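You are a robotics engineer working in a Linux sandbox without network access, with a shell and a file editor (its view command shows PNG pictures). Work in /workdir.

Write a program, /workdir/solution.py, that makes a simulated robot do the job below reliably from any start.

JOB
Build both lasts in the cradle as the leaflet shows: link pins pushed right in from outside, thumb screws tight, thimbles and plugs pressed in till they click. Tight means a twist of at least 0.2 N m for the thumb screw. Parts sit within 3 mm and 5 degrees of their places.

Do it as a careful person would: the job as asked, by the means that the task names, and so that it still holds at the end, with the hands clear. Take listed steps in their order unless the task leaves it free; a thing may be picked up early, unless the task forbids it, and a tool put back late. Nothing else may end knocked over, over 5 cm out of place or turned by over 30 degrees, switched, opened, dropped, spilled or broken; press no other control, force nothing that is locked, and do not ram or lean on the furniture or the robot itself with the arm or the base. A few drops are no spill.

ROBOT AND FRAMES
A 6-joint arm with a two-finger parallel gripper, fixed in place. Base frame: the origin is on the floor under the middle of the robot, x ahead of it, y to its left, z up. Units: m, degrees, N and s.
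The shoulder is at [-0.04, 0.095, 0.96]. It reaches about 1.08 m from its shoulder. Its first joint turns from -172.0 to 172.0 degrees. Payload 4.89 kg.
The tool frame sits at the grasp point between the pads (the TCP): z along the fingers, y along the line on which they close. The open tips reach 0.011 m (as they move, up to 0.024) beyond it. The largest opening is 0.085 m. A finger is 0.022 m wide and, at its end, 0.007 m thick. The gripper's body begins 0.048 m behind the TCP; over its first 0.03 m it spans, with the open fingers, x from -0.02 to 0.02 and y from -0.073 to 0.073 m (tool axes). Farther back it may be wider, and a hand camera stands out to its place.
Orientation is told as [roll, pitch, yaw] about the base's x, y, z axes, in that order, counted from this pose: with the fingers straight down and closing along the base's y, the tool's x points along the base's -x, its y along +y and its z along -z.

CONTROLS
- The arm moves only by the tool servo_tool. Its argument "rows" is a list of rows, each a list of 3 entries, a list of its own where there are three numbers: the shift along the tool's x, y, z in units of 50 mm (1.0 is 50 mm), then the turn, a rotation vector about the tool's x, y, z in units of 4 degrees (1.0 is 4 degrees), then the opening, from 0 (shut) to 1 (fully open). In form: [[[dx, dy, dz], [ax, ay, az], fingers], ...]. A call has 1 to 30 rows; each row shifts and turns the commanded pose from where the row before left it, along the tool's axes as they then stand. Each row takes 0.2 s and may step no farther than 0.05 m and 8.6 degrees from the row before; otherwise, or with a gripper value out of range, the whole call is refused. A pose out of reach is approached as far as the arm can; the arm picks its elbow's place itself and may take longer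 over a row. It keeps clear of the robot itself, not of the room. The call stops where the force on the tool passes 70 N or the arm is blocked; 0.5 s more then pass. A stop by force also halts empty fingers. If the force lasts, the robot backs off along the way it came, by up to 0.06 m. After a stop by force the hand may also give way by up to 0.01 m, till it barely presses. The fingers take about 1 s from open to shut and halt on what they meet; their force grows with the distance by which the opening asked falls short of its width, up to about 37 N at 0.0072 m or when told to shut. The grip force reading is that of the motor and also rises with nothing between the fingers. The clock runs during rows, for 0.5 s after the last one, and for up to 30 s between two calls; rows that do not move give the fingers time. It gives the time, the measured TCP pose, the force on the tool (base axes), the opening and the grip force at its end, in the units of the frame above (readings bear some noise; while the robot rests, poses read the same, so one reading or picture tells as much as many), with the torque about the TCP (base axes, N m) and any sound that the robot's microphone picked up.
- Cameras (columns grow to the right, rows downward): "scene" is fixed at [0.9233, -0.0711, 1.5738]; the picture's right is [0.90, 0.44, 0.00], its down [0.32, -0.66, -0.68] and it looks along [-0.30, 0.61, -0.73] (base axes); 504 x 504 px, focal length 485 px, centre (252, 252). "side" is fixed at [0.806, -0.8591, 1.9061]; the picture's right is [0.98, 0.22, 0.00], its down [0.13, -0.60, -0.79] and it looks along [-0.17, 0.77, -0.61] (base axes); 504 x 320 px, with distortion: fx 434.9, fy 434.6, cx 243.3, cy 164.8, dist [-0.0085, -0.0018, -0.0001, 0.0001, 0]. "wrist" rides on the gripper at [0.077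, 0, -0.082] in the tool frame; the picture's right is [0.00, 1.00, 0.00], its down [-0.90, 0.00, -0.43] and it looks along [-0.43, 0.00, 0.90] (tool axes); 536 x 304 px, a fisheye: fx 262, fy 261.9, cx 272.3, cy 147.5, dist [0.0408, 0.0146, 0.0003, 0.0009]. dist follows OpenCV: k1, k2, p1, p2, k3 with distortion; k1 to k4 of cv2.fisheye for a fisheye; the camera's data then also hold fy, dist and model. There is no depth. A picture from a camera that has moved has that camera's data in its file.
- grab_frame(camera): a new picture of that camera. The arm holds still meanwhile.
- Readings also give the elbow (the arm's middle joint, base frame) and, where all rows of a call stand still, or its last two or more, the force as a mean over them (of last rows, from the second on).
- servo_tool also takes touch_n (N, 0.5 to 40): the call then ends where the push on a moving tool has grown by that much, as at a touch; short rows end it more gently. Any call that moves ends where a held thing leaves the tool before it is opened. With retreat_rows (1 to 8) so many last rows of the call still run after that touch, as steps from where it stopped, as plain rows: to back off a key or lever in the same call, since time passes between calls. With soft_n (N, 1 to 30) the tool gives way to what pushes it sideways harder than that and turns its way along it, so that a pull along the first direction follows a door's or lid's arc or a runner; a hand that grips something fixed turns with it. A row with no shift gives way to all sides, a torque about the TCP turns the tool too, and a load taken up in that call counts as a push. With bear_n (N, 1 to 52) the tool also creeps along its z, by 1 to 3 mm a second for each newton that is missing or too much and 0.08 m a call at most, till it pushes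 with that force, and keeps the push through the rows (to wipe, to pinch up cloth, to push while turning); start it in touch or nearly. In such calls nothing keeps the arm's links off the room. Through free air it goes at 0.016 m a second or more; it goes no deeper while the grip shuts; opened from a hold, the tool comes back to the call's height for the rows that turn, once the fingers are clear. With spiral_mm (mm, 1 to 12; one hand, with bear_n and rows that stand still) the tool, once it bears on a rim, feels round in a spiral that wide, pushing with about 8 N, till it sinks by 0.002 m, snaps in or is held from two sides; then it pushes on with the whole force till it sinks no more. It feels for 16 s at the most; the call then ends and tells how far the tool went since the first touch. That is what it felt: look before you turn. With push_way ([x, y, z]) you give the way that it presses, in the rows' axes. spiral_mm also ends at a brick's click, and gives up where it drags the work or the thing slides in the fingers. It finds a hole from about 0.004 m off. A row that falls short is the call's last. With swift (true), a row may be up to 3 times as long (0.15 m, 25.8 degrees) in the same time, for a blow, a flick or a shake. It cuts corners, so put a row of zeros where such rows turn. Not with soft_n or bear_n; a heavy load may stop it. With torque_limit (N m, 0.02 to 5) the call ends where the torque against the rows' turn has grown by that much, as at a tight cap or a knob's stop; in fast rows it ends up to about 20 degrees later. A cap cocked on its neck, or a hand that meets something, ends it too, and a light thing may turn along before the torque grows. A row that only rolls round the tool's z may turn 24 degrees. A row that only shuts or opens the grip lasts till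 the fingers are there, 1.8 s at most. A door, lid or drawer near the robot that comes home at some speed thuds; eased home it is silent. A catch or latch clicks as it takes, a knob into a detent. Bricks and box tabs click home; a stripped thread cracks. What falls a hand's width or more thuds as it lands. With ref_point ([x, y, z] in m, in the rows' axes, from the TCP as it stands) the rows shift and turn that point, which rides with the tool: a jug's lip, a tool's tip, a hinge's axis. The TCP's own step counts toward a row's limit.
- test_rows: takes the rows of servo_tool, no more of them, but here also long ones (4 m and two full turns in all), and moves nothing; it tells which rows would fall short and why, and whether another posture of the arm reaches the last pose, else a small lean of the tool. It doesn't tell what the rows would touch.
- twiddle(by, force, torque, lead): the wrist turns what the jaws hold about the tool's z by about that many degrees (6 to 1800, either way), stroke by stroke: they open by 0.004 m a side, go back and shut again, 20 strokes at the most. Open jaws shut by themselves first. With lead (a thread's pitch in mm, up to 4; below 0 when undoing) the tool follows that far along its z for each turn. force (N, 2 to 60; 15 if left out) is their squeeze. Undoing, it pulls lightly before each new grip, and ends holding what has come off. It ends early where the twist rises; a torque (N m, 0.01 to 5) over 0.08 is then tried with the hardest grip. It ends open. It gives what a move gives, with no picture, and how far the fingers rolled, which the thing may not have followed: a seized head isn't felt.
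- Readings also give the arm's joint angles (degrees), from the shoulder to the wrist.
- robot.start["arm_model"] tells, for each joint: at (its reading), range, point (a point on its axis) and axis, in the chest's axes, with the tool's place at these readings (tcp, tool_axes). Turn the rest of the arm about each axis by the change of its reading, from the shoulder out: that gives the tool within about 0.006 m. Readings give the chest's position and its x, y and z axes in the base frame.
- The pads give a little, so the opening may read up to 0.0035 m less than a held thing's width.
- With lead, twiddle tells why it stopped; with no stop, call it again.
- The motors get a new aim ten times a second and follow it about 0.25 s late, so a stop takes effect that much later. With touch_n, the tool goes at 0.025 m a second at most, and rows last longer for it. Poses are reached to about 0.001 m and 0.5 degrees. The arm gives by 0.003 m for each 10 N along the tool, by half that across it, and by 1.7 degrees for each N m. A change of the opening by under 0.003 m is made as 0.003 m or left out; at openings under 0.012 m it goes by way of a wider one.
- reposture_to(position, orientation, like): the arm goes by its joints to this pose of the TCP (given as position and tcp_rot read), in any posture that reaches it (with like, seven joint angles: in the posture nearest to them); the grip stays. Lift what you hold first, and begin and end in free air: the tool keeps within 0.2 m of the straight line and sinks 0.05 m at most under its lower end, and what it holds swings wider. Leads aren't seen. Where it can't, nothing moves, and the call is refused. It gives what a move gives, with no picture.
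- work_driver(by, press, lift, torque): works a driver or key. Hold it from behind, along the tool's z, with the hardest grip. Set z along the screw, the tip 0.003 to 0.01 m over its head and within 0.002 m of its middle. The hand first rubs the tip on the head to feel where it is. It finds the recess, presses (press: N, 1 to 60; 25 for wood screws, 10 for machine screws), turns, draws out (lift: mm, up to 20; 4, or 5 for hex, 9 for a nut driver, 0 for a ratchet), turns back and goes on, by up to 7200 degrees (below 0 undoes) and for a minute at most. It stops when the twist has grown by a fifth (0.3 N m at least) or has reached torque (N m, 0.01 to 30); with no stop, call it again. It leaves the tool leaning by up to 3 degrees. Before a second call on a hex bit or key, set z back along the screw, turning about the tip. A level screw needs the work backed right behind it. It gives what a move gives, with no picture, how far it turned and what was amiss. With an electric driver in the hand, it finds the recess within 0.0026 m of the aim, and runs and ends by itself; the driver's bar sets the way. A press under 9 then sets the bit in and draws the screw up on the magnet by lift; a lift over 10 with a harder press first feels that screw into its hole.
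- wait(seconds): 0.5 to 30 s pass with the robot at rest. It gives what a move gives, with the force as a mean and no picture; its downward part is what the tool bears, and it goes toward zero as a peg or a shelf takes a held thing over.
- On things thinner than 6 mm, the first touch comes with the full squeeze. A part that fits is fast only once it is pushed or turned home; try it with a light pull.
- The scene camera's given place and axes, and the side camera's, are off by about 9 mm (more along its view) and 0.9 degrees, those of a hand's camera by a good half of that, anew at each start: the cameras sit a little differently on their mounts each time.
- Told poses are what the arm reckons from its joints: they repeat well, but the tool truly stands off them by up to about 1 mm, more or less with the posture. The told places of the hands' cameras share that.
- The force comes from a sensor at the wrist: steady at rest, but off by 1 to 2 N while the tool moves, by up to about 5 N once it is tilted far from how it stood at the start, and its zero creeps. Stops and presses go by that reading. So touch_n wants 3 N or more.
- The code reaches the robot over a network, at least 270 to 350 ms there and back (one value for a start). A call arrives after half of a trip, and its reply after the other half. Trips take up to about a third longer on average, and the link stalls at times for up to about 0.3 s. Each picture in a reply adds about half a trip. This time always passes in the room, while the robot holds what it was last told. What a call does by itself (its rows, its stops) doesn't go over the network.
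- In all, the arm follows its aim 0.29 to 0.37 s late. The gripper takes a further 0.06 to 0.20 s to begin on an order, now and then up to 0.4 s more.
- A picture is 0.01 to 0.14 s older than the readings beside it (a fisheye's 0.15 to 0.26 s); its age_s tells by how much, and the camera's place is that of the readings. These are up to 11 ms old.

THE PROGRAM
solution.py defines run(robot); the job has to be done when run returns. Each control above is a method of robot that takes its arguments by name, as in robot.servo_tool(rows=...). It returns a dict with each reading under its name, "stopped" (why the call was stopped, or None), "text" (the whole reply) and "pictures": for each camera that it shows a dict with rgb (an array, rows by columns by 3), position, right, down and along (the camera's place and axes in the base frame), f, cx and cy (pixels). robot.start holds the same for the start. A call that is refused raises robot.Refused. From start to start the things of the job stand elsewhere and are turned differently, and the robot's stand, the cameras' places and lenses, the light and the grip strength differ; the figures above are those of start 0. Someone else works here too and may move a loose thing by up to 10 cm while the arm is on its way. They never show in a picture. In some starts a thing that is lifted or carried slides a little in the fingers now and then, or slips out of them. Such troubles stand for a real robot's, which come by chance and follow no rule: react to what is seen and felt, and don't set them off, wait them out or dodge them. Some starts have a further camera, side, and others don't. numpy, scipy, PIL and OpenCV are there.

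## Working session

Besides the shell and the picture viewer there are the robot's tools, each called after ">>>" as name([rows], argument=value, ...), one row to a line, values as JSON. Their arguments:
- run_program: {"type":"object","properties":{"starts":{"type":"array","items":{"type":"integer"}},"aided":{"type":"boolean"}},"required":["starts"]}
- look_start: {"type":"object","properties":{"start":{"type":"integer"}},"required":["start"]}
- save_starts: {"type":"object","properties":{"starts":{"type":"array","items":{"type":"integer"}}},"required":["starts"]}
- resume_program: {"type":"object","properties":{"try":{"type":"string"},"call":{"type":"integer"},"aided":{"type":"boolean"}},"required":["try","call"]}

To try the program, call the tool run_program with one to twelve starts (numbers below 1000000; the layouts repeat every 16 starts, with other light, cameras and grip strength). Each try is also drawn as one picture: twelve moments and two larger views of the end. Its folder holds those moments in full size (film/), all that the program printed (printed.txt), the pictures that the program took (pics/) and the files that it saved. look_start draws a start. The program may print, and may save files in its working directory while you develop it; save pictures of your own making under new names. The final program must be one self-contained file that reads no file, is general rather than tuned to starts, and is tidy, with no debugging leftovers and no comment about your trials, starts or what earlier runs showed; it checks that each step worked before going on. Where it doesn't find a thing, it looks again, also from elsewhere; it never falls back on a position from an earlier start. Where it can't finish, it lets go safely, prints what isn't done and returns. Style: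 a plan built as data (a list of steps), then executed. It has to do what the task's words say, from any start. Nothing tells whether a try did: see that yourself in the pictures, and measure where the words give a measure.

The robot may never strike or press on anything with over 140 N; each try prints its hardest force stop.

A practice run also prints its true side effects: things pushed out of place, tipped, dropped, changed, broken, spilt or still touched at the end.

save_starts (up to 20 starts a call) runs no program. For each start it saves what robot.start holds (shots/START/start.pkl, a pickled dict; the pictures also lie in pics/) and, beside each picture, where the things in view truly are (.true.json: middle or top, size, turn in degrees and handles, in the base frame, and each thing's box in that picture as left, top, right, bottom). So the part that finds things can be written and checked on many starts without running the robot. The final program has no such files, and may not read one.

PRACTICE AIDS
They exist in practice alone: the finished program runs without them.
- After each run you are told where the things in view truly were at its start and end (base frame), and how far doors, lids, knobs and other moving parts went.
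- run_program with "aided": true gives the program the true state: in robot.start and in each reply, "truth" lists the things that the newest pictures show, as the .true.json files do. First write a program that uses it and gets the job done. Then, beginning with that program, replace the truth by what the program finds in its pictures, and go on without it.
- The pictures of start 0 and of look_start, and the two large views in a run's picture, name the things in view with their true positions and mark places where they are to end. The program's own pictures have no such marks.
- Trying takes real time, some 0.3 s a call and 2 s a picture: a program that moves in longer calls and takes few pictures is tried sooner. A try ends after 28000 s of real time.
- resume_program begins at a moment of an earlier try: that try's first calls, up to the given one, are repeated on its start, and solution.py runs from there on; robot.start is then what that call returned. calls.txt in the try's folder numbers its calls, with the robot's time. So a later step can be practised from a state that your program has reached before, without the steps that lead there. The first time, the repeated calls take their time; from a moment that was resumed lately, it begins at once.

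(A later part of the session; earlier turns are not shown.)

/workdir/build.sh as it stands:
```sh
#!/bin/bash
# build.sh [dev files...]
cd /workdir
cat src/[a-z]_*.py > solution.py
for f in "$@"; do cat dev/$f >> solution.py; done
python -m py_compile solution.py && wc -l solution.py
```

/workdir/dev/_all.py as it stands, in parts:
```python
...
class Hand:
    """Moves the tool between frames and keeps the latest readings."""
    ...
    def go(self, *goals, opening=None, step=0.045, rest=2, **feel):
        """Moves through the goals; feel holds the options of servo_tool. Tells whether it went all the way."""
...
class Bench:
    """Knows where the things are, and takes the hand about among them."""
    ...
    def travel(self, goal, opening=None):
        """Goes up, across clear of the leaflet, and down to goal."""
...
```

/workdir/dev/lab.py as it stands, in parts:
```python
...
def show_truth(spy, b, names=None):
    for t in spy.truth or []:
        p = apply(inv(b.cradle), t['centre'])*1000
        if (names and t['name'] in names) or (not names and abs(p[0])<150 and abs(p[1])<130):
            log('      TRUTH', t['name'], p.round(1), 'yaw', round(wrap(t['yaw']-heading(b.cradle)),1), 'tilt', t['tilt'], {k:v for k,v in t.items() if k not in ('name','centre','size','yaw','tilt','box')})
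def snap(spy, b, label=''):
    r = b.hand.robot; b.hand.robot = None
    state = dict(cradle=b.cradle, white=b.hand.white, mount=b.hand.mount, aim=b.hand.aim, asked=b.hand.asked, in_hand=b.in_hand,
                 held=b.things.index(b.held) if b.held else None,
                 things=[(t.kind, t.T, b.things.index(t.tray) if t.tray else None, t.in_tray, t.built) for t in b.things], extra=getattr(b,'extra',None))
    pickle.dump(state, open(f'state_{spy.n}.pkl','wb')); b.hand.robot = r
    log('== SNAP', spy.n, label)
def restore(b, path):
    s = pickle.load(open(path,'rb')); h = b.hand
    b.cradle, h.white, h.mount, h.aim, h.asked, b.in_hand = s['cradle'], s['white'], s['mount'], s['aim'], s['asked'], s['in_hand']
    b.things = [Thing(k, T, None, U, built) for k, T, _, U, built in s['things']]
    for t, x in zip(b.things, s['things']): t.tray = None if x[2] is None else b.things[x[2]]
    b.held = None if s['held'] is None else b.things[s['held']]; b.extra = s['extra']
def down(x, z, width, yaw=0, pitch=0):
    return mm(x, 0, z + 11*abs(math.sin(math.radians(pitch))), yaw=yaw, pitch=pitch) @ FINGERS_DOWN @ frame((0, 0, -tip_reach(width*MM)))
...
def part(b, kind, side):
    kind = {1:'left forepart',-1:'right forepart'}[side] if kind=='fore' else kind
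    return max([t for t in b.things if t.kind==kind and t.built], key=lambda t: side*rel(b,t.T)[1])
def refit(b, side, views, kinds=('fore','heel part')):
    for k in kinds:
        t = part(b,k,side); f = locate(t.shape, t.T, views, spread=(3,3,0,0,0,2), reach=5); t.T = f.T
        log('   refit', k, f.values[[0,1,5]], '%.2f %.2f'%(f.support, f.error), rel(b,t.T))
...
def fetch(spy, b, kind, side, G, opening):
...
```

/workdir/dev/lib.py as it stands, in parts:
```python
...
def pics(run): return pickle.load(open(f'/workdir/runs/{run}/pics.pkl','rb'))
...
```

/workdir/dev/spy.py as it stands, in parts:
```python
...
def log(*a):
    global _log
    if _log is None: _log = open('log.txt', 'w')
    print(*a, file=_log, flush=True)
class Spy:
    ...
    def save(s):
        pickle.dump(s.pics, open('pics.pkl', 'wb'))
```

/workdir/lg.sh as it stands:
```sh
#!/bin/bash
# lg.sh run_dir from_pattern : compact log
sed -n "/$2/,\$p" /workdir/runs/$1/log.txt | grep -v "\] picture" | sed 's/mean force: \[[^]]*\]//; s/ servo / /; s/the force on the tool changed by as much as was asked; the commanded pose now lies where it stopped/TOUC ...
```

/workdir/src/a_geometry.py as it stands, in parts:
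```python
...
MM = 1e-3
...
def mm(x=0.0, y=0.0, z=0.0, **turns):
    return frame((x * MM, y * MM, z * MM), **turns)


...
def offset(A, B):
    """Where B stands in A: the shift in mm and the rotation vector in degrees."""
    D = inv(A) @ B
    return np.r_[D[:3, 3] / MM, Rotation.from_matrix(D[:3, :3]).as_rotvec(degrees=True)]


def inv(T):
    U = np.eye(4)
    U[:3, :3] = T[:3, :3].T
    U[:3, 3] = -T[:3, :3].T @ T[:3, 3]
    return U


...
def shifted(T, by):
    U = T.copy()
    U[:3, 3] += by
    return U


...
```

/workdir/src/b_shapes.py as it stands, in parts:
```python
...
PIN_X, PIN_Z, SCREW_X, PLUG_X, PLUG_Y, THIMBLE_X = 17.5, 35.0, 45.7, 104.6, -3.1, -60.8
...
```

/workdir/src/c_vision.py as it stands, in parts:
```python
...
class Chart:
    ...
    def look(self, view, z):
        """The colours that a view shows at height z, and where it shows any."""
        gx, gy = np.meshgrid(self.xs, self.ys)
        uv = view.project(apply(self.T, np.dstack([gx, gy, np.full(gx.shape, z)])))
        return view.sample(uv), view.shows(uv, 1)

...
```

```bash
cd /workdir; cat dev/spy.py dev/lab.py dev/ex7.py dev/lib.py dev/sh.py dev/tr.py
```

```text
# ---------------------------------------------------------------- DEV HARNESS
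import pickle, time, traceback
np.set_printoptions(precision=2, suppress=True, linewidth=200)
_log = None
def log(*a):
    global _log
    if _log is None: _log = open('log.txt', 'w')
    print(*a, file=_log, flush=True)
class Spy:
    def __init__(s, robot, first=0, verbose=True):
        s.r = robot; s.start = robot.start; s.Refused = robot.Refused; s.n = first; s.pics = []; s.verbose = verbose; s.truth = robot.start.get('truth'); s.tag = ''
        s.last = robot.start
    def __getattr__(s, name):
        f = getattr(s.r, name)
        def call(**kw):
            rep = f(**kw); s.n += 1
            if rep.get('truth'): s.truth = rep['truth']
            if name == 'grab_frame':
                d = dict(rep['pictures'][kw['camera']]); d.update(n=s.n, camera=kw['camera'], tag=s.tag, truth=rep.get('truth'), tcp=s.last['position'], tcp_rot=s.last['tcp_rot'], opening=s.last['opening'])
                s.pics.append(d)
                if s.verbose: log(f'   [{s.n}] picture {len(s.pics)-1}')
            elif name != 'test_rows':
                s.last = rep
                if s.verbose:
                    opts = {k: (np.round(v, 2).tolist() if not isinstance(v, bool) else v) for k, v in kw.items() if k != 'rows'}
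                    extra = ' / '.join(l for l in rep['text'].splitlines() if l and l.split(':')[0] not in ('time_s','position','tcp_rot','force','moment','opening','grip_force','joint angles','elbow','chest position','chest axes',"joints allow a turn about the tool's z of"))
                    log(f"   [{s.n}] {rep['time_s']:.0f}s {name[:5]} {len(kw.get('rows', []))} {opts or ''} p={np.round(np.array(rep['position'])*1000,1).tolist()} r={rep['tcp_rot']} F={rep['force']} M={rep['moment']} o={rep['opening']*1000:.1f} g={rep['grip_force']} {extra}")
            return rep
        return call
    def save(s):
        pickle.dump(s.pics, open('pics.pkl', 'wb'))
PROBE = True
def truth_pose(spy, thing):
    name = {'thimble':'steel thimble','plug':'size plug'}.get(thing.kind, thing.kind)
    c = [t for t in (spy.truth or []) if t['name']==name]
    if not c: return None
    t = min(c, key=lambda t: norm(np.array(t['centre'])-thing.middle))
    return t
def show_truth(spy, b, names=None):
    for t in spy.truth or []:
        p = apply(inv(b.cradle), t['centre'])*1000
        if (names and t['name'] in names) or (not names and abs(p[0])<150 and abs(p[1])<130):
            log('      TRUTH', t['name'], p.round(1), 'yaw', round(wrap(t['yaw']-heading(b.cradle)),1), 'tilt', t['tilt'], {k:v for k,v in t.items() if k not in ('name','centre','size','yaw','tilt','box')})
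def snap(spy, b, label=''):
    r = b.hand.robot; b.hand.robot = None
    state = dict(cradle=b.cradle, white=b.hand.white, mount=b.hand.mount, aim=b.hand.aim, asked=b.hand.asked, in_hand=b.in_hand,
                 held=b.things.index(b.held) if b.held else None,
                 things=[(t.kind, t.T, b.things.index(t.tray) if t.tray else None, t.in_tray, t.built) for t in b.things], extra=getattr(b,'extra',None))
    pickle.dump(state, open(f'state_{spy.n}.pkl','wb')); b.hand.robot = r
    log('== SNAP', spy.n, label)
def restore(b, path):
    s = pickle.load(open(path,'rb')); h = b.hand
    b.cradle, h.white, h.mount, h.aim, h.asked, b.in_hand = s['cradle'], s['white'], s['mount'], s['aim'], s['asked'], s['in_hand']
    b.things = [Thing(k, T, None, U, built) for k, T, _, U, built in s['things']]
    for t, x in zip(b.things, s['things']): t.tray = None if x[2] is None else b.things[x[2]]
    b.held = None if s['held'] is None else b.things[s['held']]; b.extra = s['extra']
def down(x, z, width, yaw=0, pitch=0):
    return mm(x, 0, z + 11*abs(math.sin(math.radians(pitch))), yaw=yaw, pitch=pitch) @ FINGERS_DOWN @ frame((0, 0, -tip_reach(width*MM)))
def rel(b, T): return offset(b.cradle, T).round(2)
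def part(b, kind, side):
    kind = {1:'left forepart',-1:'right forepart'}[side] if kind=='fore' else kind
    return max([t for t in b.things if t.kind==kind and t.built], key=lambda t: side*rel(b,t.T)[1])
def refit(b, side, views, kinds=('fore','heel part')):
    for k in kinds:
        t = part(b,k,side); f = locate(t.shape, t.T, views, spread=(3,3,0,0,0,2), reach=5); t.T = f.T
        log('   refit', k, f.values[[0,1,5]], '%.2f %.2f'%(f.support, f.error), rel(b,t.T))
def joint(b, side):
    a, c = apply(part(b,'heel part',side).T,(-0.0293,0,0)), apply(part(b,'fore',side).T,(0.0293,0,0))
    log('   gap', round(norm(c-a)*1000-58.6,2))
    return frame((a+c)/2, math.degrees(math.atan2(*(c-a)[1::-1])))
def wood(spy, b, thing, G, opening, goal, high):
    h = b.hand
    b.travel(shifted(thing.T @ G, Z*0.10), opening=opening); v = h.look()
    f = locate(thing.shape, thing.T, [v]); log('hover fit', f.values, f.support, f.error); thing.T = f.T
    log('  est', thing.middle*1000, heading(thing.T), truth_pose(spy, thing)['centre'], 'clear', b.clear(thing.T@G, opening, [thing]))
    if f.support < 0.6: raise Trouble('moved')
    h.go(shifted(thing.T @ G, Z*0.05), rest=0)
    h.go(thing.T @ G, touch_n=6)
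    h.grip(0); v = h.look()
    f = locate(thing.shape, thing.T, [v], spread=(3,3,0,0,0,3), reach=6); log('gripped', f.values, f.support, f.error)
    thing.T = f.T
    b.held, b.in_hand = thing, inv(h.pose) @ thing.T
    f0 = locate(thing.shape, h.pose @ b.in_hand, [v], spread=(5,3,5,3,5,3)); log('in hand0', f0.values, f0.support, f0.error, f0.doubt)
    b.travel(shifted(goal @ inv(b.in_hand), Z*high)); v = h.look()
    f = locate(thing.shape, h.pose @ b.in_hand, [v], spread=(5,3,5,3,5,3)); log('in hand', f.values, f.support, f.error, 'slide', f.values-f0.values)
    h.go(shifted(goal @ inv(b.in_hand), Z*0.024), rest=3)
    h.go(shifted(goal @ inv(b.in_hand), -Z*0.004), touch_n=7)
    log('placed at', rel(b, h.pose @ b.in_hand), 'goal', rel(b, goal))
    if offset(goal, h.pose @ b.in_hand)[2] > 3:
        h.go(rest=5, bear_n=10, spiral_mm=3); log('spiralled to', rel(b, h.pose @ b.in_hand))
        if offset(goal, h.pose @ b.in_hand)[2] > 3: raise RuntimeError('stuck')
    if PROBE:
        mid = shifted(h.aim, Z*0.003); h.go(mid)
        for d in ((1,0,0),(-1,0,0),(0,1,0),(0,-1,0)):
            if thing.kind == 'heel part' and d[0] > 0: continue
            h.go(shifted(mid, b.cradle[:3,:3]@d*0.007), step=0.001, touch_n=4); log('   probe', d, rel(b, h.pose @ b.in_hand), h.stopped is not None)
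            h.go(mid)
        h.go(shifted(mid, -Z*0.007), touch_n=7)
    h.grip(opening); b.held = None; thing.built = True; thing.T = goal
    h.go(shifted(h.aim, Z*0.10)); v = h.look()
    f = locate(thing.shape, goal, [v], spread=(5,5,0,0,0,3)); log('after', f.values, f.support, f.error); thing.T = f.T
    show_truth(spy, b, [thing.kind]); snap(spy, b, thing.kind)
def fetch(spy, b, kind, side, G, opening):
    h = b.hand; spy.tag = kind
    thing = max(b.loose(kind), key=lambda t: side*rel(b,t.T)[1]); tray = thing.tray
    b.travel(shifted(thing.T @ G, Z*0.10), opening=opening); v = h.look()
    f = locate(tray.shape, tray.T, [v], spread=(5,5,0,0,0,3), reach=5); log('tray', f.values, f.support, f.error, f.doubt); tray.T = f.T
    for t in b.things:
        if t.tray is tray: t.T = tray.T @ t.in_tray
    f = locate(thing.shape, thing.T, [v], spread=(2,2,0,0,0,0) if kind!='link pin' else (0,2,2,0,0,0), reach=4); log('  own', f.values, f.support, f.error)
    log('  est', thing.middle*1000, truth_pose(spy, thing), 'clear', b.clear(thing.T@G, opening, [thing]))
    h.go(shifted(thing.T @ G, Z*0.025), rest=0)
    h.go(thing.T @ G, touch_n=6)
    h.grip(0); b.held, b.in_hand = thing, inv(h.pose) @ thing.T; thing.tray = None
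    h.look()
    h.go(shifted(h.aim, Z*0.025), step=0.012, rest=0)
    return thing
def plate(spy, b, side):
    h = b.hand
    J = joint(b, side); v = b.look_from(vantage(apply(J,(0,0,0.05)), 0.16, heading(J), 15)); refit(b, side, [v])
    thing = fetch(spy, b, 'link plate', side, down(0,-14,6), 0.02)
    goal = joint(b, side) @ mm(z=67)
    b.travel(shifted(goal @ inv(b.in_hand), Z*0.05)); h.look()
    h.go(shifted(goal @ inv(b.in_hand), Z*0.032), rest=3)
    h.go(shifted(goal @ inv(b.in_hand), -Z*0.003), touch_n=8)
    log('placed at', offset(goal, h.pose @ b.in_hand))
    if offset(goal, h.pose @ b.in_hand)[2] > 3: raise Trouble('plate stuck')
    h.grip(0.02); b.held = None; thing.built = True; thing.T = goal
    h.go(shifted(h.aim, Z*0.08)); v = h.look(); refit(b, side, [v])
    show_truth(spy, b, ['link plate']); snap(spy, b, 'plate')
def run(robot):
    spy = Spy(robot); b = Bench(Hand(spy)); h = b.hand
    try:
        b.find_cradle(); log('mount', offset(np.eye(4), h.mount), b.cradle[:3,3], heading(b.cradle))
        b.survey()
        snap(spy, b, 'survey')
        for kind, side in (('left forepart', 1), ('right forepart', -1)):
            for k in range(2):
                try: wood(spy, b, b.loose(kind)[0], down(66, 4, 81), 0.085, b.cradle @ mm(-27.5, 60*side), 0.03); break
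                except Trouble as e: log(e); b.survey()
        for side in (1, -1):
            fore = part(b, 'fore', side)
            for k in range(2):
                try: wood(spy, b, max(b.loose('heel part'), key=lambda t: side*rel(b, t.T)[1]), down(-55, 31, 55), 0.072, b.cradle @ mm(rel(b, fore.T)[0]-0.5, 60*side), 0.06); break
                except Trouble as e: log(e); b.survey()
        for side in (1, -1): plate(spy, b, side)
    except Exception: log(traceback.format_exc()); print(traceback.format_exc())
    finally: spy.save()
import glob as _g
exec(compile(''.join(open(f).read() for f in sorted(_g.glob('/workdir/src/[a-z]_*.py'))),'/workdir/dev/_all.py','exec'))
open('/workdir/dev/_all.py','w').write(''.join(open(f).read() for f in sorted(_g.glob('/workdir/src/[a-z]_*.py'))))
import pickle, time, glob
from view import *
np.set_printoptions(precision=2,suppress=True,linewidth=200)
def draw(view,items,k=3,box=None,gain=1.0):
    im=np.ascontiguousarray(np.clip(zoom(view.rgb*gain,k),0,255).astype(np.uint8))
    for shape,T in items:
        eye=apply(inv(T),view.T[:3,3])
        for c,col in ((shape.outline(eye),(255,0,0)),(shape.rims(eye),(255,255,0))):
            if len(c[0]):
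                uv=view.project(apply(T,c[0]))
                for p,ok in zip(uv,view.shows(uv)): cv2.circle(im,tuple(np.round((p+.5)*k-.5).astype(int)),1,col if ok else (0,0,255),-1)
    return im if box is None else im[int(box[1]*k):int(box[3]*k),int(box[0]*k):int(box[2]*k)]
def mkview(d, white=(1,1,1), mount=np.eye(4), margin=1.5):
    r=d['tcp_rot']; T=frame(d['tcp'],r[2],r[1],r[0])@FINGERS_DOWN; v=View({**d,'position':apply(T,CAMERA_AT)},white,mount); v.tool=T
    if margin is None: return v
    for ranges in finger_boxes(d['opening'],margin): v.hide(apply(v.tool,box(*ranges)))
    return v
def pose_of(kind,T): return np.r_[apply(T,SHAPES[kind].middle)*1000,heading(T)]
def pics(run): return pickle.load(open(f'/workdir/runs/{run}/pics.pkl','rb'))
def state(run,n=None):
    fs=sorted(glob.glob(f'/workdir/runs/{run}/state_*.pkl'),key=lambda f:int(f.split('_')[-1][:-4]))
    return pickle.load(open(fs[-1] if n is None else f'/workdir/runs/{run}/state_{n}.pkl','rb'))
exec(open('/workdir/dev/lib.py').read())
import sys
# sh.py run idx... [-z k] [-b x0 y0 x1 y1] [-c cols]
a=sys.argv[1:]; k=1; box_=None; cols=3
if '-z' in a: i=a.index('-z'); k=float(a[i+1]); del a[i:i+2]
if '-c' in a: i=a.index('-c'); cols=int(a[i+1]); del a[i:i+2]
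if '-b' in a: i=a.index('-b'); box_=list(map(int,a[i+1:i+5])); del a[i:i+5]
P=pics(a[0]); byn={d['n']:d for d in P}
D=[P[int(x)] if int(x)<0 else byn[int(x)] for x in a[1:]]
sheet([zoom(d['rgb'],k,box_) for d in D],cols,labels=[d['n'] for d in D])
import json, glob, numpy as np
def truth(i, root='shots'):
    out=[]
    for f in sorted(glob.glob(f'/workdir/{root}/{i}/pics/*.true.json')):
        for t in json.load(open(f))['things']:
            if not any(o['name']==t['name'] and np.linalg.norm(np.subtract(o['centre'],t['centre']))<0.005 for o in out): out.append(t)
    return out
```

```bash
cd /workdir; cat dev/view.py; ls runs/011_start1 runs/011_start1/film; tail -30 runs/011_start1/calls.txt; ./lg.sh 011_start1 "SNAP 112" | tail -50
```

```text
import numpy as np, cv2
from PIL import Image
def sheet(ims, cols, path='/tmp/a.png', labels=None):
    h=max(i.shape[0] for i in ims); w=max(i.shape[1] for i in ims)
    rows=(len(ims)+cols-1)//cols
    W=np.zeros((h*rows,w*cols,3),np.uint8)
    for k,i in enumerate(ims):
        if i.ndim==2: i=np.dstack([i]*3)
        i=np.ascontiguousarray(np.clip(i,0,255).astype(np.uint8))
        if labels is not None: cv2.putText(i,str(labels[k]),(3,14),0,0.5,(255,0,255),1)
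        W[(k//cols)*h:(k//cols)*h+i.shape[0],(k%cols)*w:(k%cols)*w+i.shape[1]]=i
    Image.fromarray(W).save(path)
def zoom(im,s,box=None):
    if box is not None: im=im[box[1]:box[3],box[0]:box[2]]
    return cv2.resize(im,None,fx=s,fy=s,interpolation=cv2.INTER_CUBIC)
runs/011_start1:
calls.txt
film
film.png
log.txt
pics
pics.pkl
printed.txt
solution.py
state_112.pkl
state_128.pkl
state_144.pkl
state_24.pkl
state_47.pkl
state_70.pkl
state_91.pkl

runs/011_start1/film:
00_0s.png
01_19s.png
02_36s.png
03_64s.png
04_82s.png
05_100s.png
06_119s.png
07_142s.png
08_169s.png
09_201s.png
10_236s.png
11_273s.png
115 223.4 s servo_tool
116 223.7 s grab_frame
117 225.2 s servo_tool
118 227.6 s servo_tool
119 229.1 s servo_tool
120 229.4 s grab_frame
121 231.1 s servo_tool
122 235.2 s servo_tool
123 235.6 s grab_frame
124 237.4 s servo_tool
125 240.2 s servo_tool
126 242.1 s servo_tool
127 243.9 s servo_tool
128 244.2 s grab_frame
129 247.2 s servo_tool
130 247.5 s grab_frame
131 251.9 s servo_tool
132 252.2 s grab_frame
133 253.7 s servo_tool
134 256.1 s servo_tool
135 257.6 s servo_tool
136 257.9 s grab_frame
137 259.5 s servo_tool
138 264.3 s servo_tool
139 264.6 s grab_frame
140 266.5 s servo_tool
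141 269.2 s servo_tool
142 271.2 s servo_tool
143 272.9 s servo_tool
144 273.2 s grab_frame
== SNAP 112 heel part
 gap 0.38
 [113] 219s 10 p=[419.9,611.8,856.9] r=[0.0,14.9,45.5] F=[-0.6,0.6,0.3] M=[-0.09,-0.07,0.04] o=72.0 g=0.0 
 refit fore [0.12 0.19 0.01] 0.82 0.38 [-26.32 59.93 0. 0. 0. -0.12]
 refit heel part [0.48 0.05 0.18] 0.87 0.52 [-26.34 59.03 0. 0. 0. -0.63]
 [115] 223s 13 p=[138.9,673.0,904.2] r=[-0.1,0.0,43.4] F=[0.3,-0.3,-0.3] M=[0.05,0.03,0.03] o=20.0 g=0.1 
tray [ 0.99 -0.16 0. 0. 0. -0.1 ] 0.8984375 0.32284248281566963 [0.25 0.2 0. 0. 0. 0.23]
 own [-0.36 0.01 0. 0. 0. 0. ] 0.53125 0.24129805838476434
 est [139.5 673.37 772.38] {'name': 'link plate','centre': [0.14,0.673,0.772],'size': [0.058,0.006,0.044],'yaw': 43.0,'tilt': 0,'foot_top_z': [0.75,0.794]} clear True
 [117] 225s 2 p=[139.9,673.4,829.2] r=[-0.1,0.0,43.4] F=[-0.2,0.0,-0.1] M=[0.02,-0.02,0.0] o=20.0 g=0.0 
 [118] 228s 3 {'touch_n': 6} p=[139.8,673.5,804.7] r=[-0.1,0.0,43.4] F=[-0.2,-0.2,0.1] M=[0.04,-0.01,0.0] o=20.0 g=0.2 
 [119] 229s 1 p=[139.7,673.7,803.8] r=[-0.1,0.0,43.4] F=[-0.5,-0.2,0.0] M=[0.05,-0.06,-0.01] o=6.0 g=32.4 
 [121] 231s 3 p=[139.7,673.6,829.1] r=[-0.1,0.0,43.4] F=[-0.5,-0.1,-2.1] M=[0.0,-0.06,-0.03] o=6.0 g=31.8 
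 gap 0.03
 [122] 235s 16 p=[403.5,594.8,874.7] r=[0.1,0.0,45.5] F=[-0.6,-0.4,-0.9] M=[0.05,-0.09,0.01] o=6.0 g=32.4 
 [124] 237s 4 p=[403.6,594.7,856.7] r=[0.1,0.0,45.5] F=[-0.3,-0.3,-1.2] M=[0.05,-0.03,0.0] o=6.0 g=32.0 
 [125] 240s 3 {'touch_n': 8} p=[404.1,595.1,823.6] r=[0.1,0.0,45.5] F=[-0.8,-0.7,3.1] M=[-0.03,-0.02,0.01] o=6.0 g=31.9 
placed at [ 0.63 -0.44 -1.2 0.2 -0. -0.18]
 [126] 242s 1 p=[404.0,595.1,823.6] r=[0.1,0.0,45.5] F=[-0.2,-0.2,0.1] M=[0.02,-0.03,0.0] o=20.0 g=0.0 
 [127] 244s 4 p=[403.6,594.8,901.8] r=[0.1,0.0,45.5] F=[-0.6,-0.1,-0.7] M=[0.01,-0.08,-0.01] o=20.0 g=0.0 
 refit fore [-0.31 -0.2 -0.17] 0.62 0.46 [-26.63 59.95 0. 0. 0. -0.29]
 refit heel part [-0.08 -0.16 -0.28] 0.76 0.52 [-26.43 58.64 0. 0. 0. -0.92]
 TRUTH link plate [-26.2 58.5 43.6] yaw -0.1 tilt 0 {'foot_top_z': [0.77,0.814]}
 TRUTH link plate [-109.4 -467.4 23.6] yaw 10.9 tilt 0 {'foot_top_z': [0.75,0.794]}
== SNAP 128 plate
 gap 0.02
 [129] 247s 9 p=[504.2,526.9,857.1] r=[0.1,14.7,45.7] F=[-0.3,0.2,0.2] M=[-0.03,-0.04,0.02] o=20.0 g=0.0 
 refit fore [ 0.65 -0.04 -0.02] 0.71 0.37 [-26.36 -60. 0. 0. 0. 0.06]
 refit heel part [0.28 0.06 0.02] 0.89 0.47 [-26.75 -60.81 0. 0. 0. -0.32]
 [131] 252s 16 p=[717.1,164.3,903.7] r=[-0.1,-0.2,56.3] F=[-0.4,0.1,-0.4] M=[-0.02,-0.03,0.0] o=20.0 g=0.2 
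tray [ 0.75 -0.5 0. 0. 0. -0.02] 0.90625 0.2934495139753826 [0.26 0.2 0. 0. 0. 0.24]
 own [-0.44 -0.04 0. 0. 0. 0. ] 0.53125 0.2427151319374765
 est [718.53 164.9 772.38] {'name': 'link plate','centre': [0.718,0.164,0.772],'size': [0.058,0.006,0.044],'yaw': 56.0,'tilt': 0,'foot_top_z': [0.75,0.794]} clear True
 [133] 254s 2 p=[717.9,164.6,828.7] r=[0.0,-0.2,56.3] F=[-0.4,0.0,0.0] M=[-0.01,-0.06,0.02] o=20.0 g=0.0 
 [134] 256s 3 {'touch_n': 6} p=[717.7,164.4,804.2] r=[-0.1,-0.2,56.3] F=[-0.5,-0.2,-0.2] M=[0.03,-0.07,0.02] o=20.0 g=0.1 
 [135] 258s 1 p=[717.8,164.4,804.3] r=[-0.1,-0.2,56.2] F=[-0.3,-0.4,0.0] M=[0.03,-0.11,0.01] o=6.0 g=31.9 
 [137] 260s 3 p=[718.3,164.4,829.0] r=[-0.1,-0.2,56.3] F=[-0.6,-0.2,-1.8] M=[0.03,-0.08,-0.01] o=6.0 g=31.7 
 gap 0.39
 [138] 264s 19 p=[487.8,509.4,875.3] r=[-0.1,-0.1,45.8] F=[-0.6,-0.3,-1.3] M=[0.03,-0.08,0.02] o=6.0 g=32.1 
 [140] 266s 4 p=[487.7,509.2,856.9] r=[-0.1,-0.1,45.9] F=[-0.6,-0.2,-0.9] M=[0.03,-0.09,0.04] o=6.0 g=32.3 
 [141] 269s 3 {'touch_n': 8} p=[487.3,509.6,824.2] r=[-0.1,-0.1,45.9] F=[-1.2,-1.2,3.1] M=[0.04,-0.09,0.0] o=6.0 g=32.3 
placed at [ 0.13 -0.05 -1.1 -0. 0.1 0.07]
 [142] 271s 1 p=[487.3,509.7,824.2] r=[-0.1,-0.1,45.9] F=[-0.4,-0.4,-0.1] M=[0.04,-0.07,0.0] o=20.0 g=0.0 
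 [143] 273s 4 p=[487.1,509.9,902.1] r=[-0.1,-0.1,45.9] F=[-0.7,-0.4,-0.7] M=[0.05,-0.09,0.0] o=20.0 g=0.0 
 refit fore [-0.16 0.13 0. ] 0.63 0.45 [-26.52 -59.88 0. 0. 0. 0.06]
 refit heel part [0.17 0.29 0.32] 0.71 0.62 [-26.58 -60.26 0. 0. 0. 0. ]
 TRUTH link plate [-26.2 58.5 43.6] yaw -0.1 tilt 0 {'foot_top_z': [0.77,0.814]}
 TRUTH link plate [-27.2 -61. 43.6] yaw 0.9 tilt 0 {'foot_top_z': [0.77,0.814]}
== SNAP 144 plate
```

View /workdir/start0/pics/000_scene.png

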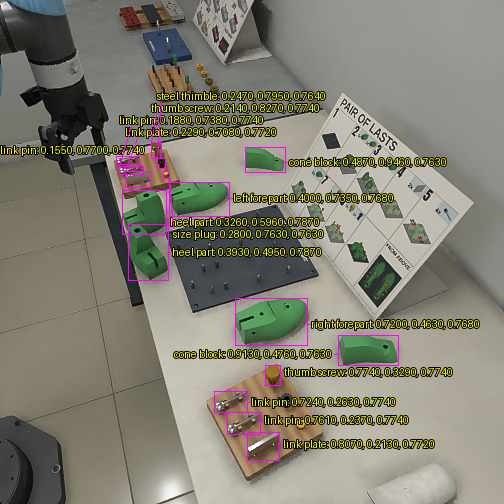

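```bash
cd /workdir/dev; python sh.py 011_start1 116 120 123 128 130 144 -z 1.4 -c 2
```

```text
(no output)
```

View /tmp/a.png

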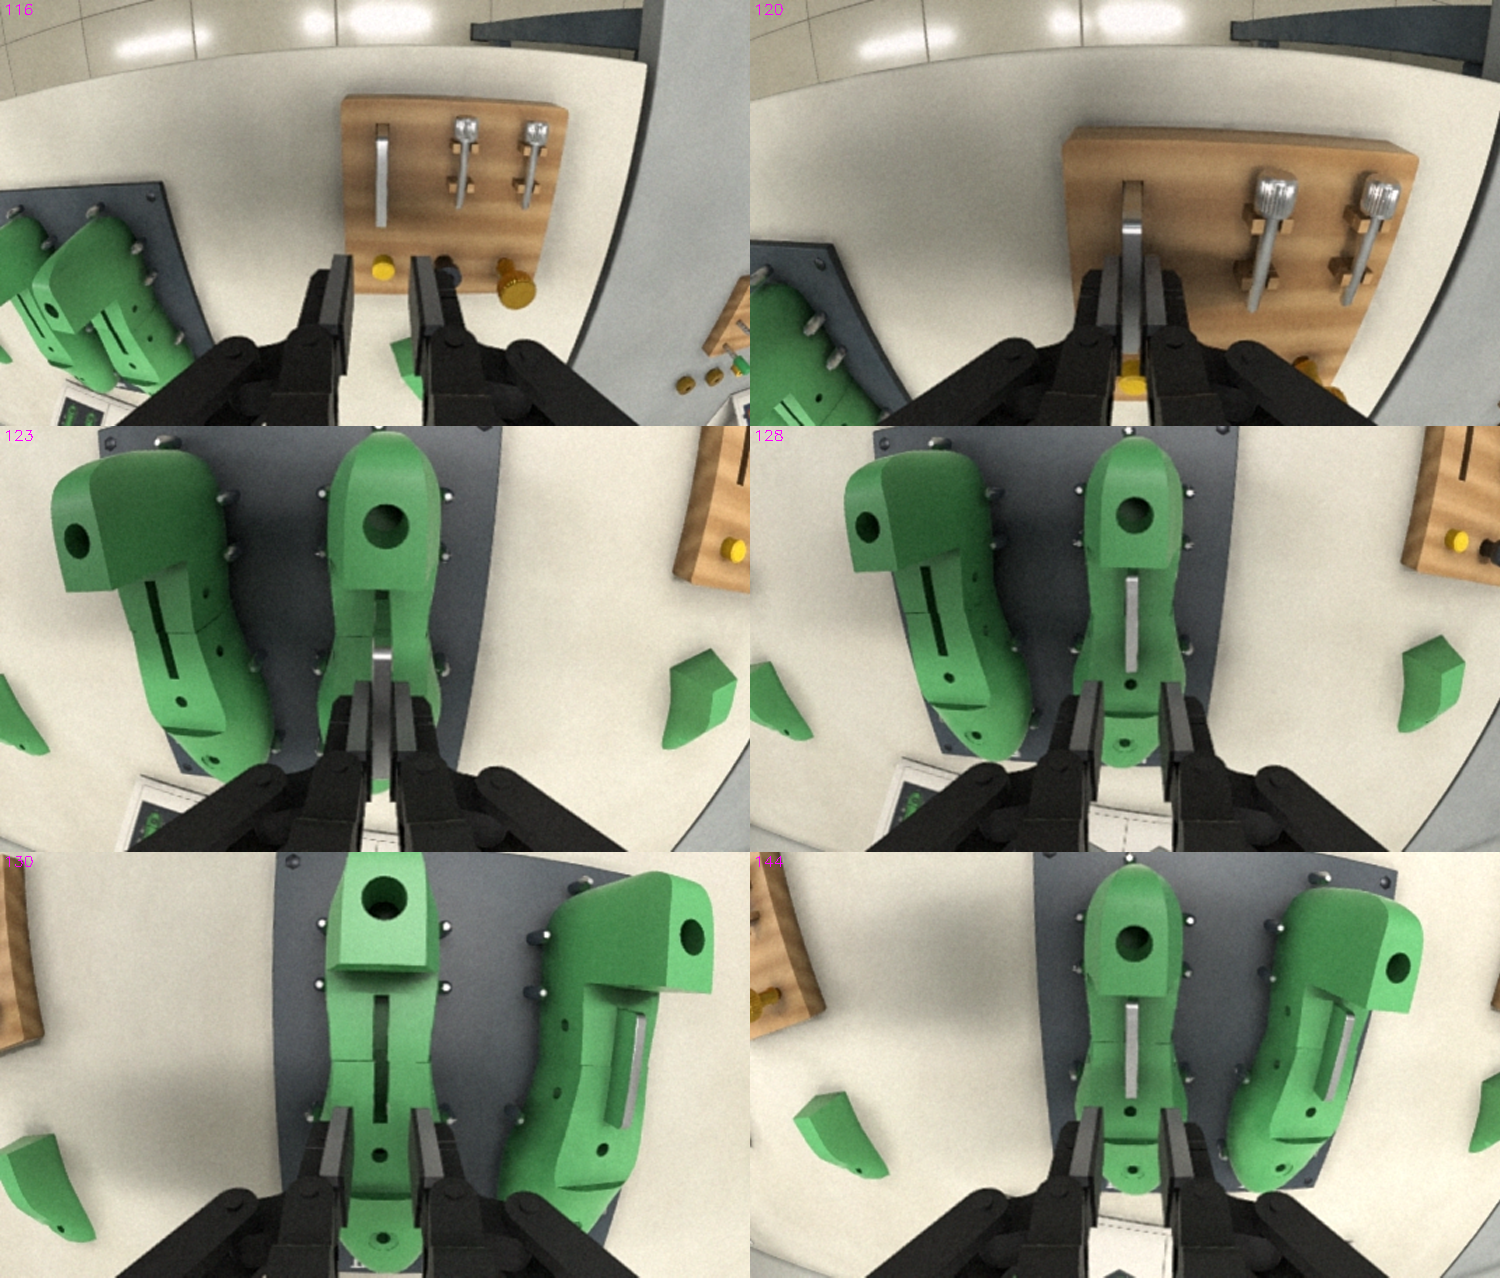

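```bash
cd /workdir; sed -i 's/^PROBE = True/PROBE = False/' dev/lab.py
cat > dev/ex8.py <<'EOF'
def pin(spy, b, side, kind):
    h = b.hand
    host = part(b, kind, side)
    x, half = (PIN_X, 25.8) if kind == 'fore' else (-PIN_X, 24.4)
    def seat(): return host.T @ mm(x, side*(half+14), PIN_Z, yaw=-90*side) @ mm(pitch=-90)
    thing = fetch(spy, b, 'link pin', side, mm(pitch=90) @ down(-1.5, -8, 14), 0.024)
    at = lambda out, up=0: shifted(seat() @ mm(z=out) @ inv(b.in_hand), Z*up*MM)
    b.travel(at(75, 30)); v = h.look(); refit(b, side, [v])
    h.go(at(54), rest=3); v = h.look()
    for out in (40, 30, 20, 10, -4):
        ok = h.go(at(out), step=0.002, touch_n=8)
        log('   pin at', offset(seat(), h.pose @ b.in_hand), 'F', h.force @ seat()[:3,:3])
        h.look()
        if not ok: break
    show_truth(spy, b, ['link pin'])
    return thing, seat
def run(robot):
    spy = Spy(robot, 144); b = Bench(Hand(spy)); h = b.hand
    try:
        restore(b, '/workdir/runs/011_start1/state_144.pkl')
        pin(spy, b, 1, 'fore'); snap(spy, b, 'pin')
    except Exception: log(traceback.format_exc()); print(traceback.format_exc())
    finally: spy.save()
EOF
./build.sh spy.py lab.py ex8.py
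```

```text
986 solution.py
```

>>> resume_program(try="011_start1", call=144, aided=true)

```text
start 1: the program ran to its end; ended at 309 s after 21 calls; force stops 0; side effects: last pin l0 is still touched; picture: runs/012_start1/film.png
truly, at the start (base frame, m): left forepart middle [0.365, 0.751, 0.768], turned 54.0 degrees; heel part middle [0.228, 0.633, 0.787], turned 48.0 degrees; cone block middle [0.265, 0.864, 0.763], turned 69.0 degrees; link plate middle [0.14, 0.673, 0.772], turned 43.0 degrees; link pin middle [0.068, 0.738, 0.774], turned -47.0 degrees; link pin middle [0.1, 0.705, 0.774], turned -47.0 degrees; right forepart middle [0.65, 0.45, 0.768], turned 53.0 degrees; heel part middle [0.534, 0.324, 0.787], turned 30.0 degrees; cone block middle [0.79, 0.401, 0.763], turned 55.0 degrees; link plate middle [0.718, 0.164, 0.772], turned 56.0 degrees; link pin middle [0.634, 0.212, 0.774], turned -34.0 degrees; link pin middle [0.672, 0.186, 0.774], turned -34.0 degrees; thumb screw middle [0.13, 0.793, 0.774], turned -47.0 degrees; steel thimble middle [0.162, 0.759, 0.764], turned -47.0 degrees; size plug middle [0.193, 0.726, 0.763], turned -47.0 degrees; thumb screw middle [0.682, 0.278, 0.774], turned -34.0 degrees
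truly, at the end (base frame, m): left forepart middle [0.457, 0.646, 0.776], turned 46.0 degrees; heel part middle [0.37, 0.56, 0.795], turned 45.0 degrees; cone block middle [0.265, 0.864, 0.763], turned 69.0 degrees; link plate middle [0.404, 0.593, 0.792], turned 45.0 degrees; link pin middle [0.408, 0.614, 0.784], turned -134.0 degrees; link pin middle [0.1, 0.705, 0.774], turned -47.0 degrees; right forepart middle [0.54, 0.564, 0.776], turned 45.0 degrees; heel part middle [0.455, 0.476, 0.795], turned 45.0 degrees; cone block middle [0.79, 0.401, 0.763], turned 55.0 degrees; link plate middle [0.488, 0.509, 0.792], turned 46.0 degrees; link pin middle [0.634, 0.212, 0.774], turned -34.0 degrees; link pin middle [0.672, 0.186, 0.774], turned -34.0 degrees; thumb screw middle [0.13, 0.793, 0.774], turned -47.0 degrees; steel thimble middle [0.162, 0.759, 0.764], turned -47.0 degrees; size plug middle [0.192, 0.726, 0.763], turned -47.0 degrees; thumb screw middle [0.682, 0.278, 0.774], turned -34.0 degrees
```

```bash
cd /workdir; ./lg.sh 012_start1 "." 260; cd dev; python -c "
exec(open('lib.py').read())
print([d['n'] for d in pics('012_start1')])"; python sh.py 012_start1 -8 -7 -6 -5 -2 -1 -z 1.4 -c 2
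```

```text
 [145] 278s 17 p=[44.4,716.5,890.3] r=[-0.1,-0.2,43.3] F=[-0.6,-0.2,0.0] M=[0.03,-0.09,0.0] o=24.0 g=0.0 
tray [-0.66 0.76 0. 0. 0. 0.31] 0.9223300970873787 0.3005134060910231 [0.24 0.28 0. 0. 0. 0.28]
 own [ 0. -0.12 0.13 0. 0. 0. ] 0.8275862068965517 0.43759123148987256
 est [ 67.18 738.71 774.18] {'name': 'link pin','centre': [0.068,0.738,0.774],'size': [0.014,0.014,0.061],'yaw': -47.0,'tilt': 90,'foot_top_z': [0.766,0.782]} clear True
 [147] 280s 2 p=[43.6,716.3,815.0] r=[-0.1,-0.1,43.8] F=[-0.4,-0.1,0.0] M=[0.01,-0.06,0.01] o=24.0 g=0.0 
 [148] 282s 3 {'touch_n': 6} p=[43.6,716.4,790.4] r=[-0.1,-0.2,43.8] F=[-0.6,0.3,0.5] M=[-0.06,-0.09,0.02] o=24.0 g=0.0 
 [149] 284s 1 p=[43.6,716.4,790.5] r=[-0.1,-0.2,43.8] F=[-0.6,0.1,0.4] M=[-0.04,-0.09,0.03] o=13.2 g=33.1 
 [151] 286s 3 p=[43.7,716.4,815.1] r=[-0.1,-0.2,43.8] F=[-0.5,0.1,-1.2] M=[-0.01,-0.09,-0.02] o=13.2 g=33.2 
 [152] 291s 20 p=[332.6,690.1,829.8] r=[0.0,-0.2,-45.1] F=[-0.6,-0.5,-0.5] M=[0.08,-0.08,0.02] o=13.2 g=32.7 
 refit fore [0. 0. 0.] 0.00 9.00 [-26.63 59.95 0. 0. 0. -0.29]
 refit heel part [0. 0. 0.] 0.00 9.00 [-26.43 58.64 0. 0. 0. -0.92]
 [154] 294s 4 p=[347.7,675.6,799.5] r=[0.0,-0.2,-45.0] F=[-0.7,-0.1,-0.1] M=[0.01,-0.05,0.02] o=13.2 g=32.3 
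 [156] 297s 10 {'touch_n': 8} p=[357.6,665.4,800.2] r=[0.0,-0.2,-45.0] F=[-0.7,0.4,-0.4] M=[-0.07,-0.14,0.01] o=13.2 g=33.1 
 pin at [ 0.5 0.29 40.18 0.03 0. -0.1 ] F [-0.4 -0.21 0.78]
 [158] 300s 8 {'touch_n': 8} p=[365.0,658.0,799.8] r=[0.0,-0.2,-45.1] F=[-0.8,0.1,-0.4] M=[-0.02,-0.13,-0.01] o=13.2 g=32.7 
 pin at [ 0.1 0.32 29.71 -0.07 0. -0.1 ] F [-0.4 -0.5 0.64]
 [160] 303s 7 {'touch_n': 8} p=[372.7,650.6,800.1] r=[0.0,-0.2,-45.1] F=[-0.6,0.1,-0.2] M=[-0.05,-0.1,0.0] o=13.2 g=32.2 
 pin at [ 0.4 0.56 19.04 -0.07 0. -0.1 ] F [-0.2 -0.35 0.49]
 [162] 305s 7 {'touch_n': 8} p=[378.3,644.2,799.9] r=[0.1,-0.2,-44.8] F=[0.4,2.8,0.8] M=[-0.04,-0.06,0.12] o=13.2 g=33.1 
 pin at [ 0.2 0.05 10.55 0.23 0. -0.2 ] F [0.8 2.26 1.7 ]
 [164] 308s 9 {'touch_n': 8} p=[383.9,637.0,800.4] r=[0.0,0.2,-44.7] F=[-1.2,1.1,-0.6] M=[-0.02,-0.02,0.03] o=13.2 g=33.1 stopped in row 8: the force on the tool changed by as much as was asked; the commanded pose now lies on the row's line,as far along as the
 pin at [ 0.69 -1.08 1.61 0.33 0.4 -0.1 ] F [-0.6 -0.08 1.63]
 TRUTH link pin [-9.2 69.8 35.6] yaw -179.1 tilt 90 {'foot_top_z': [0.776,0.791]}
 TRUTH link pin [-161.9 352.3 25.6] yaw -92.1 tilt 90 {'foot_top_z': [0.766,0.782]}
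 TRUTH link pin [-134.7 -374. 25.6] yaw -79.1 tilt 90 {'foot_top_z': [0.766,0.782]}
 TRUTH link pin [-126.3 -419.2 25.6] yaw -79.1 tilt 90 {'foot_top_z': [0.766,0.782]}
== SNAP 165 pin
[146, 150, 153, 155, 157, 159, 161, 163, 165]
```

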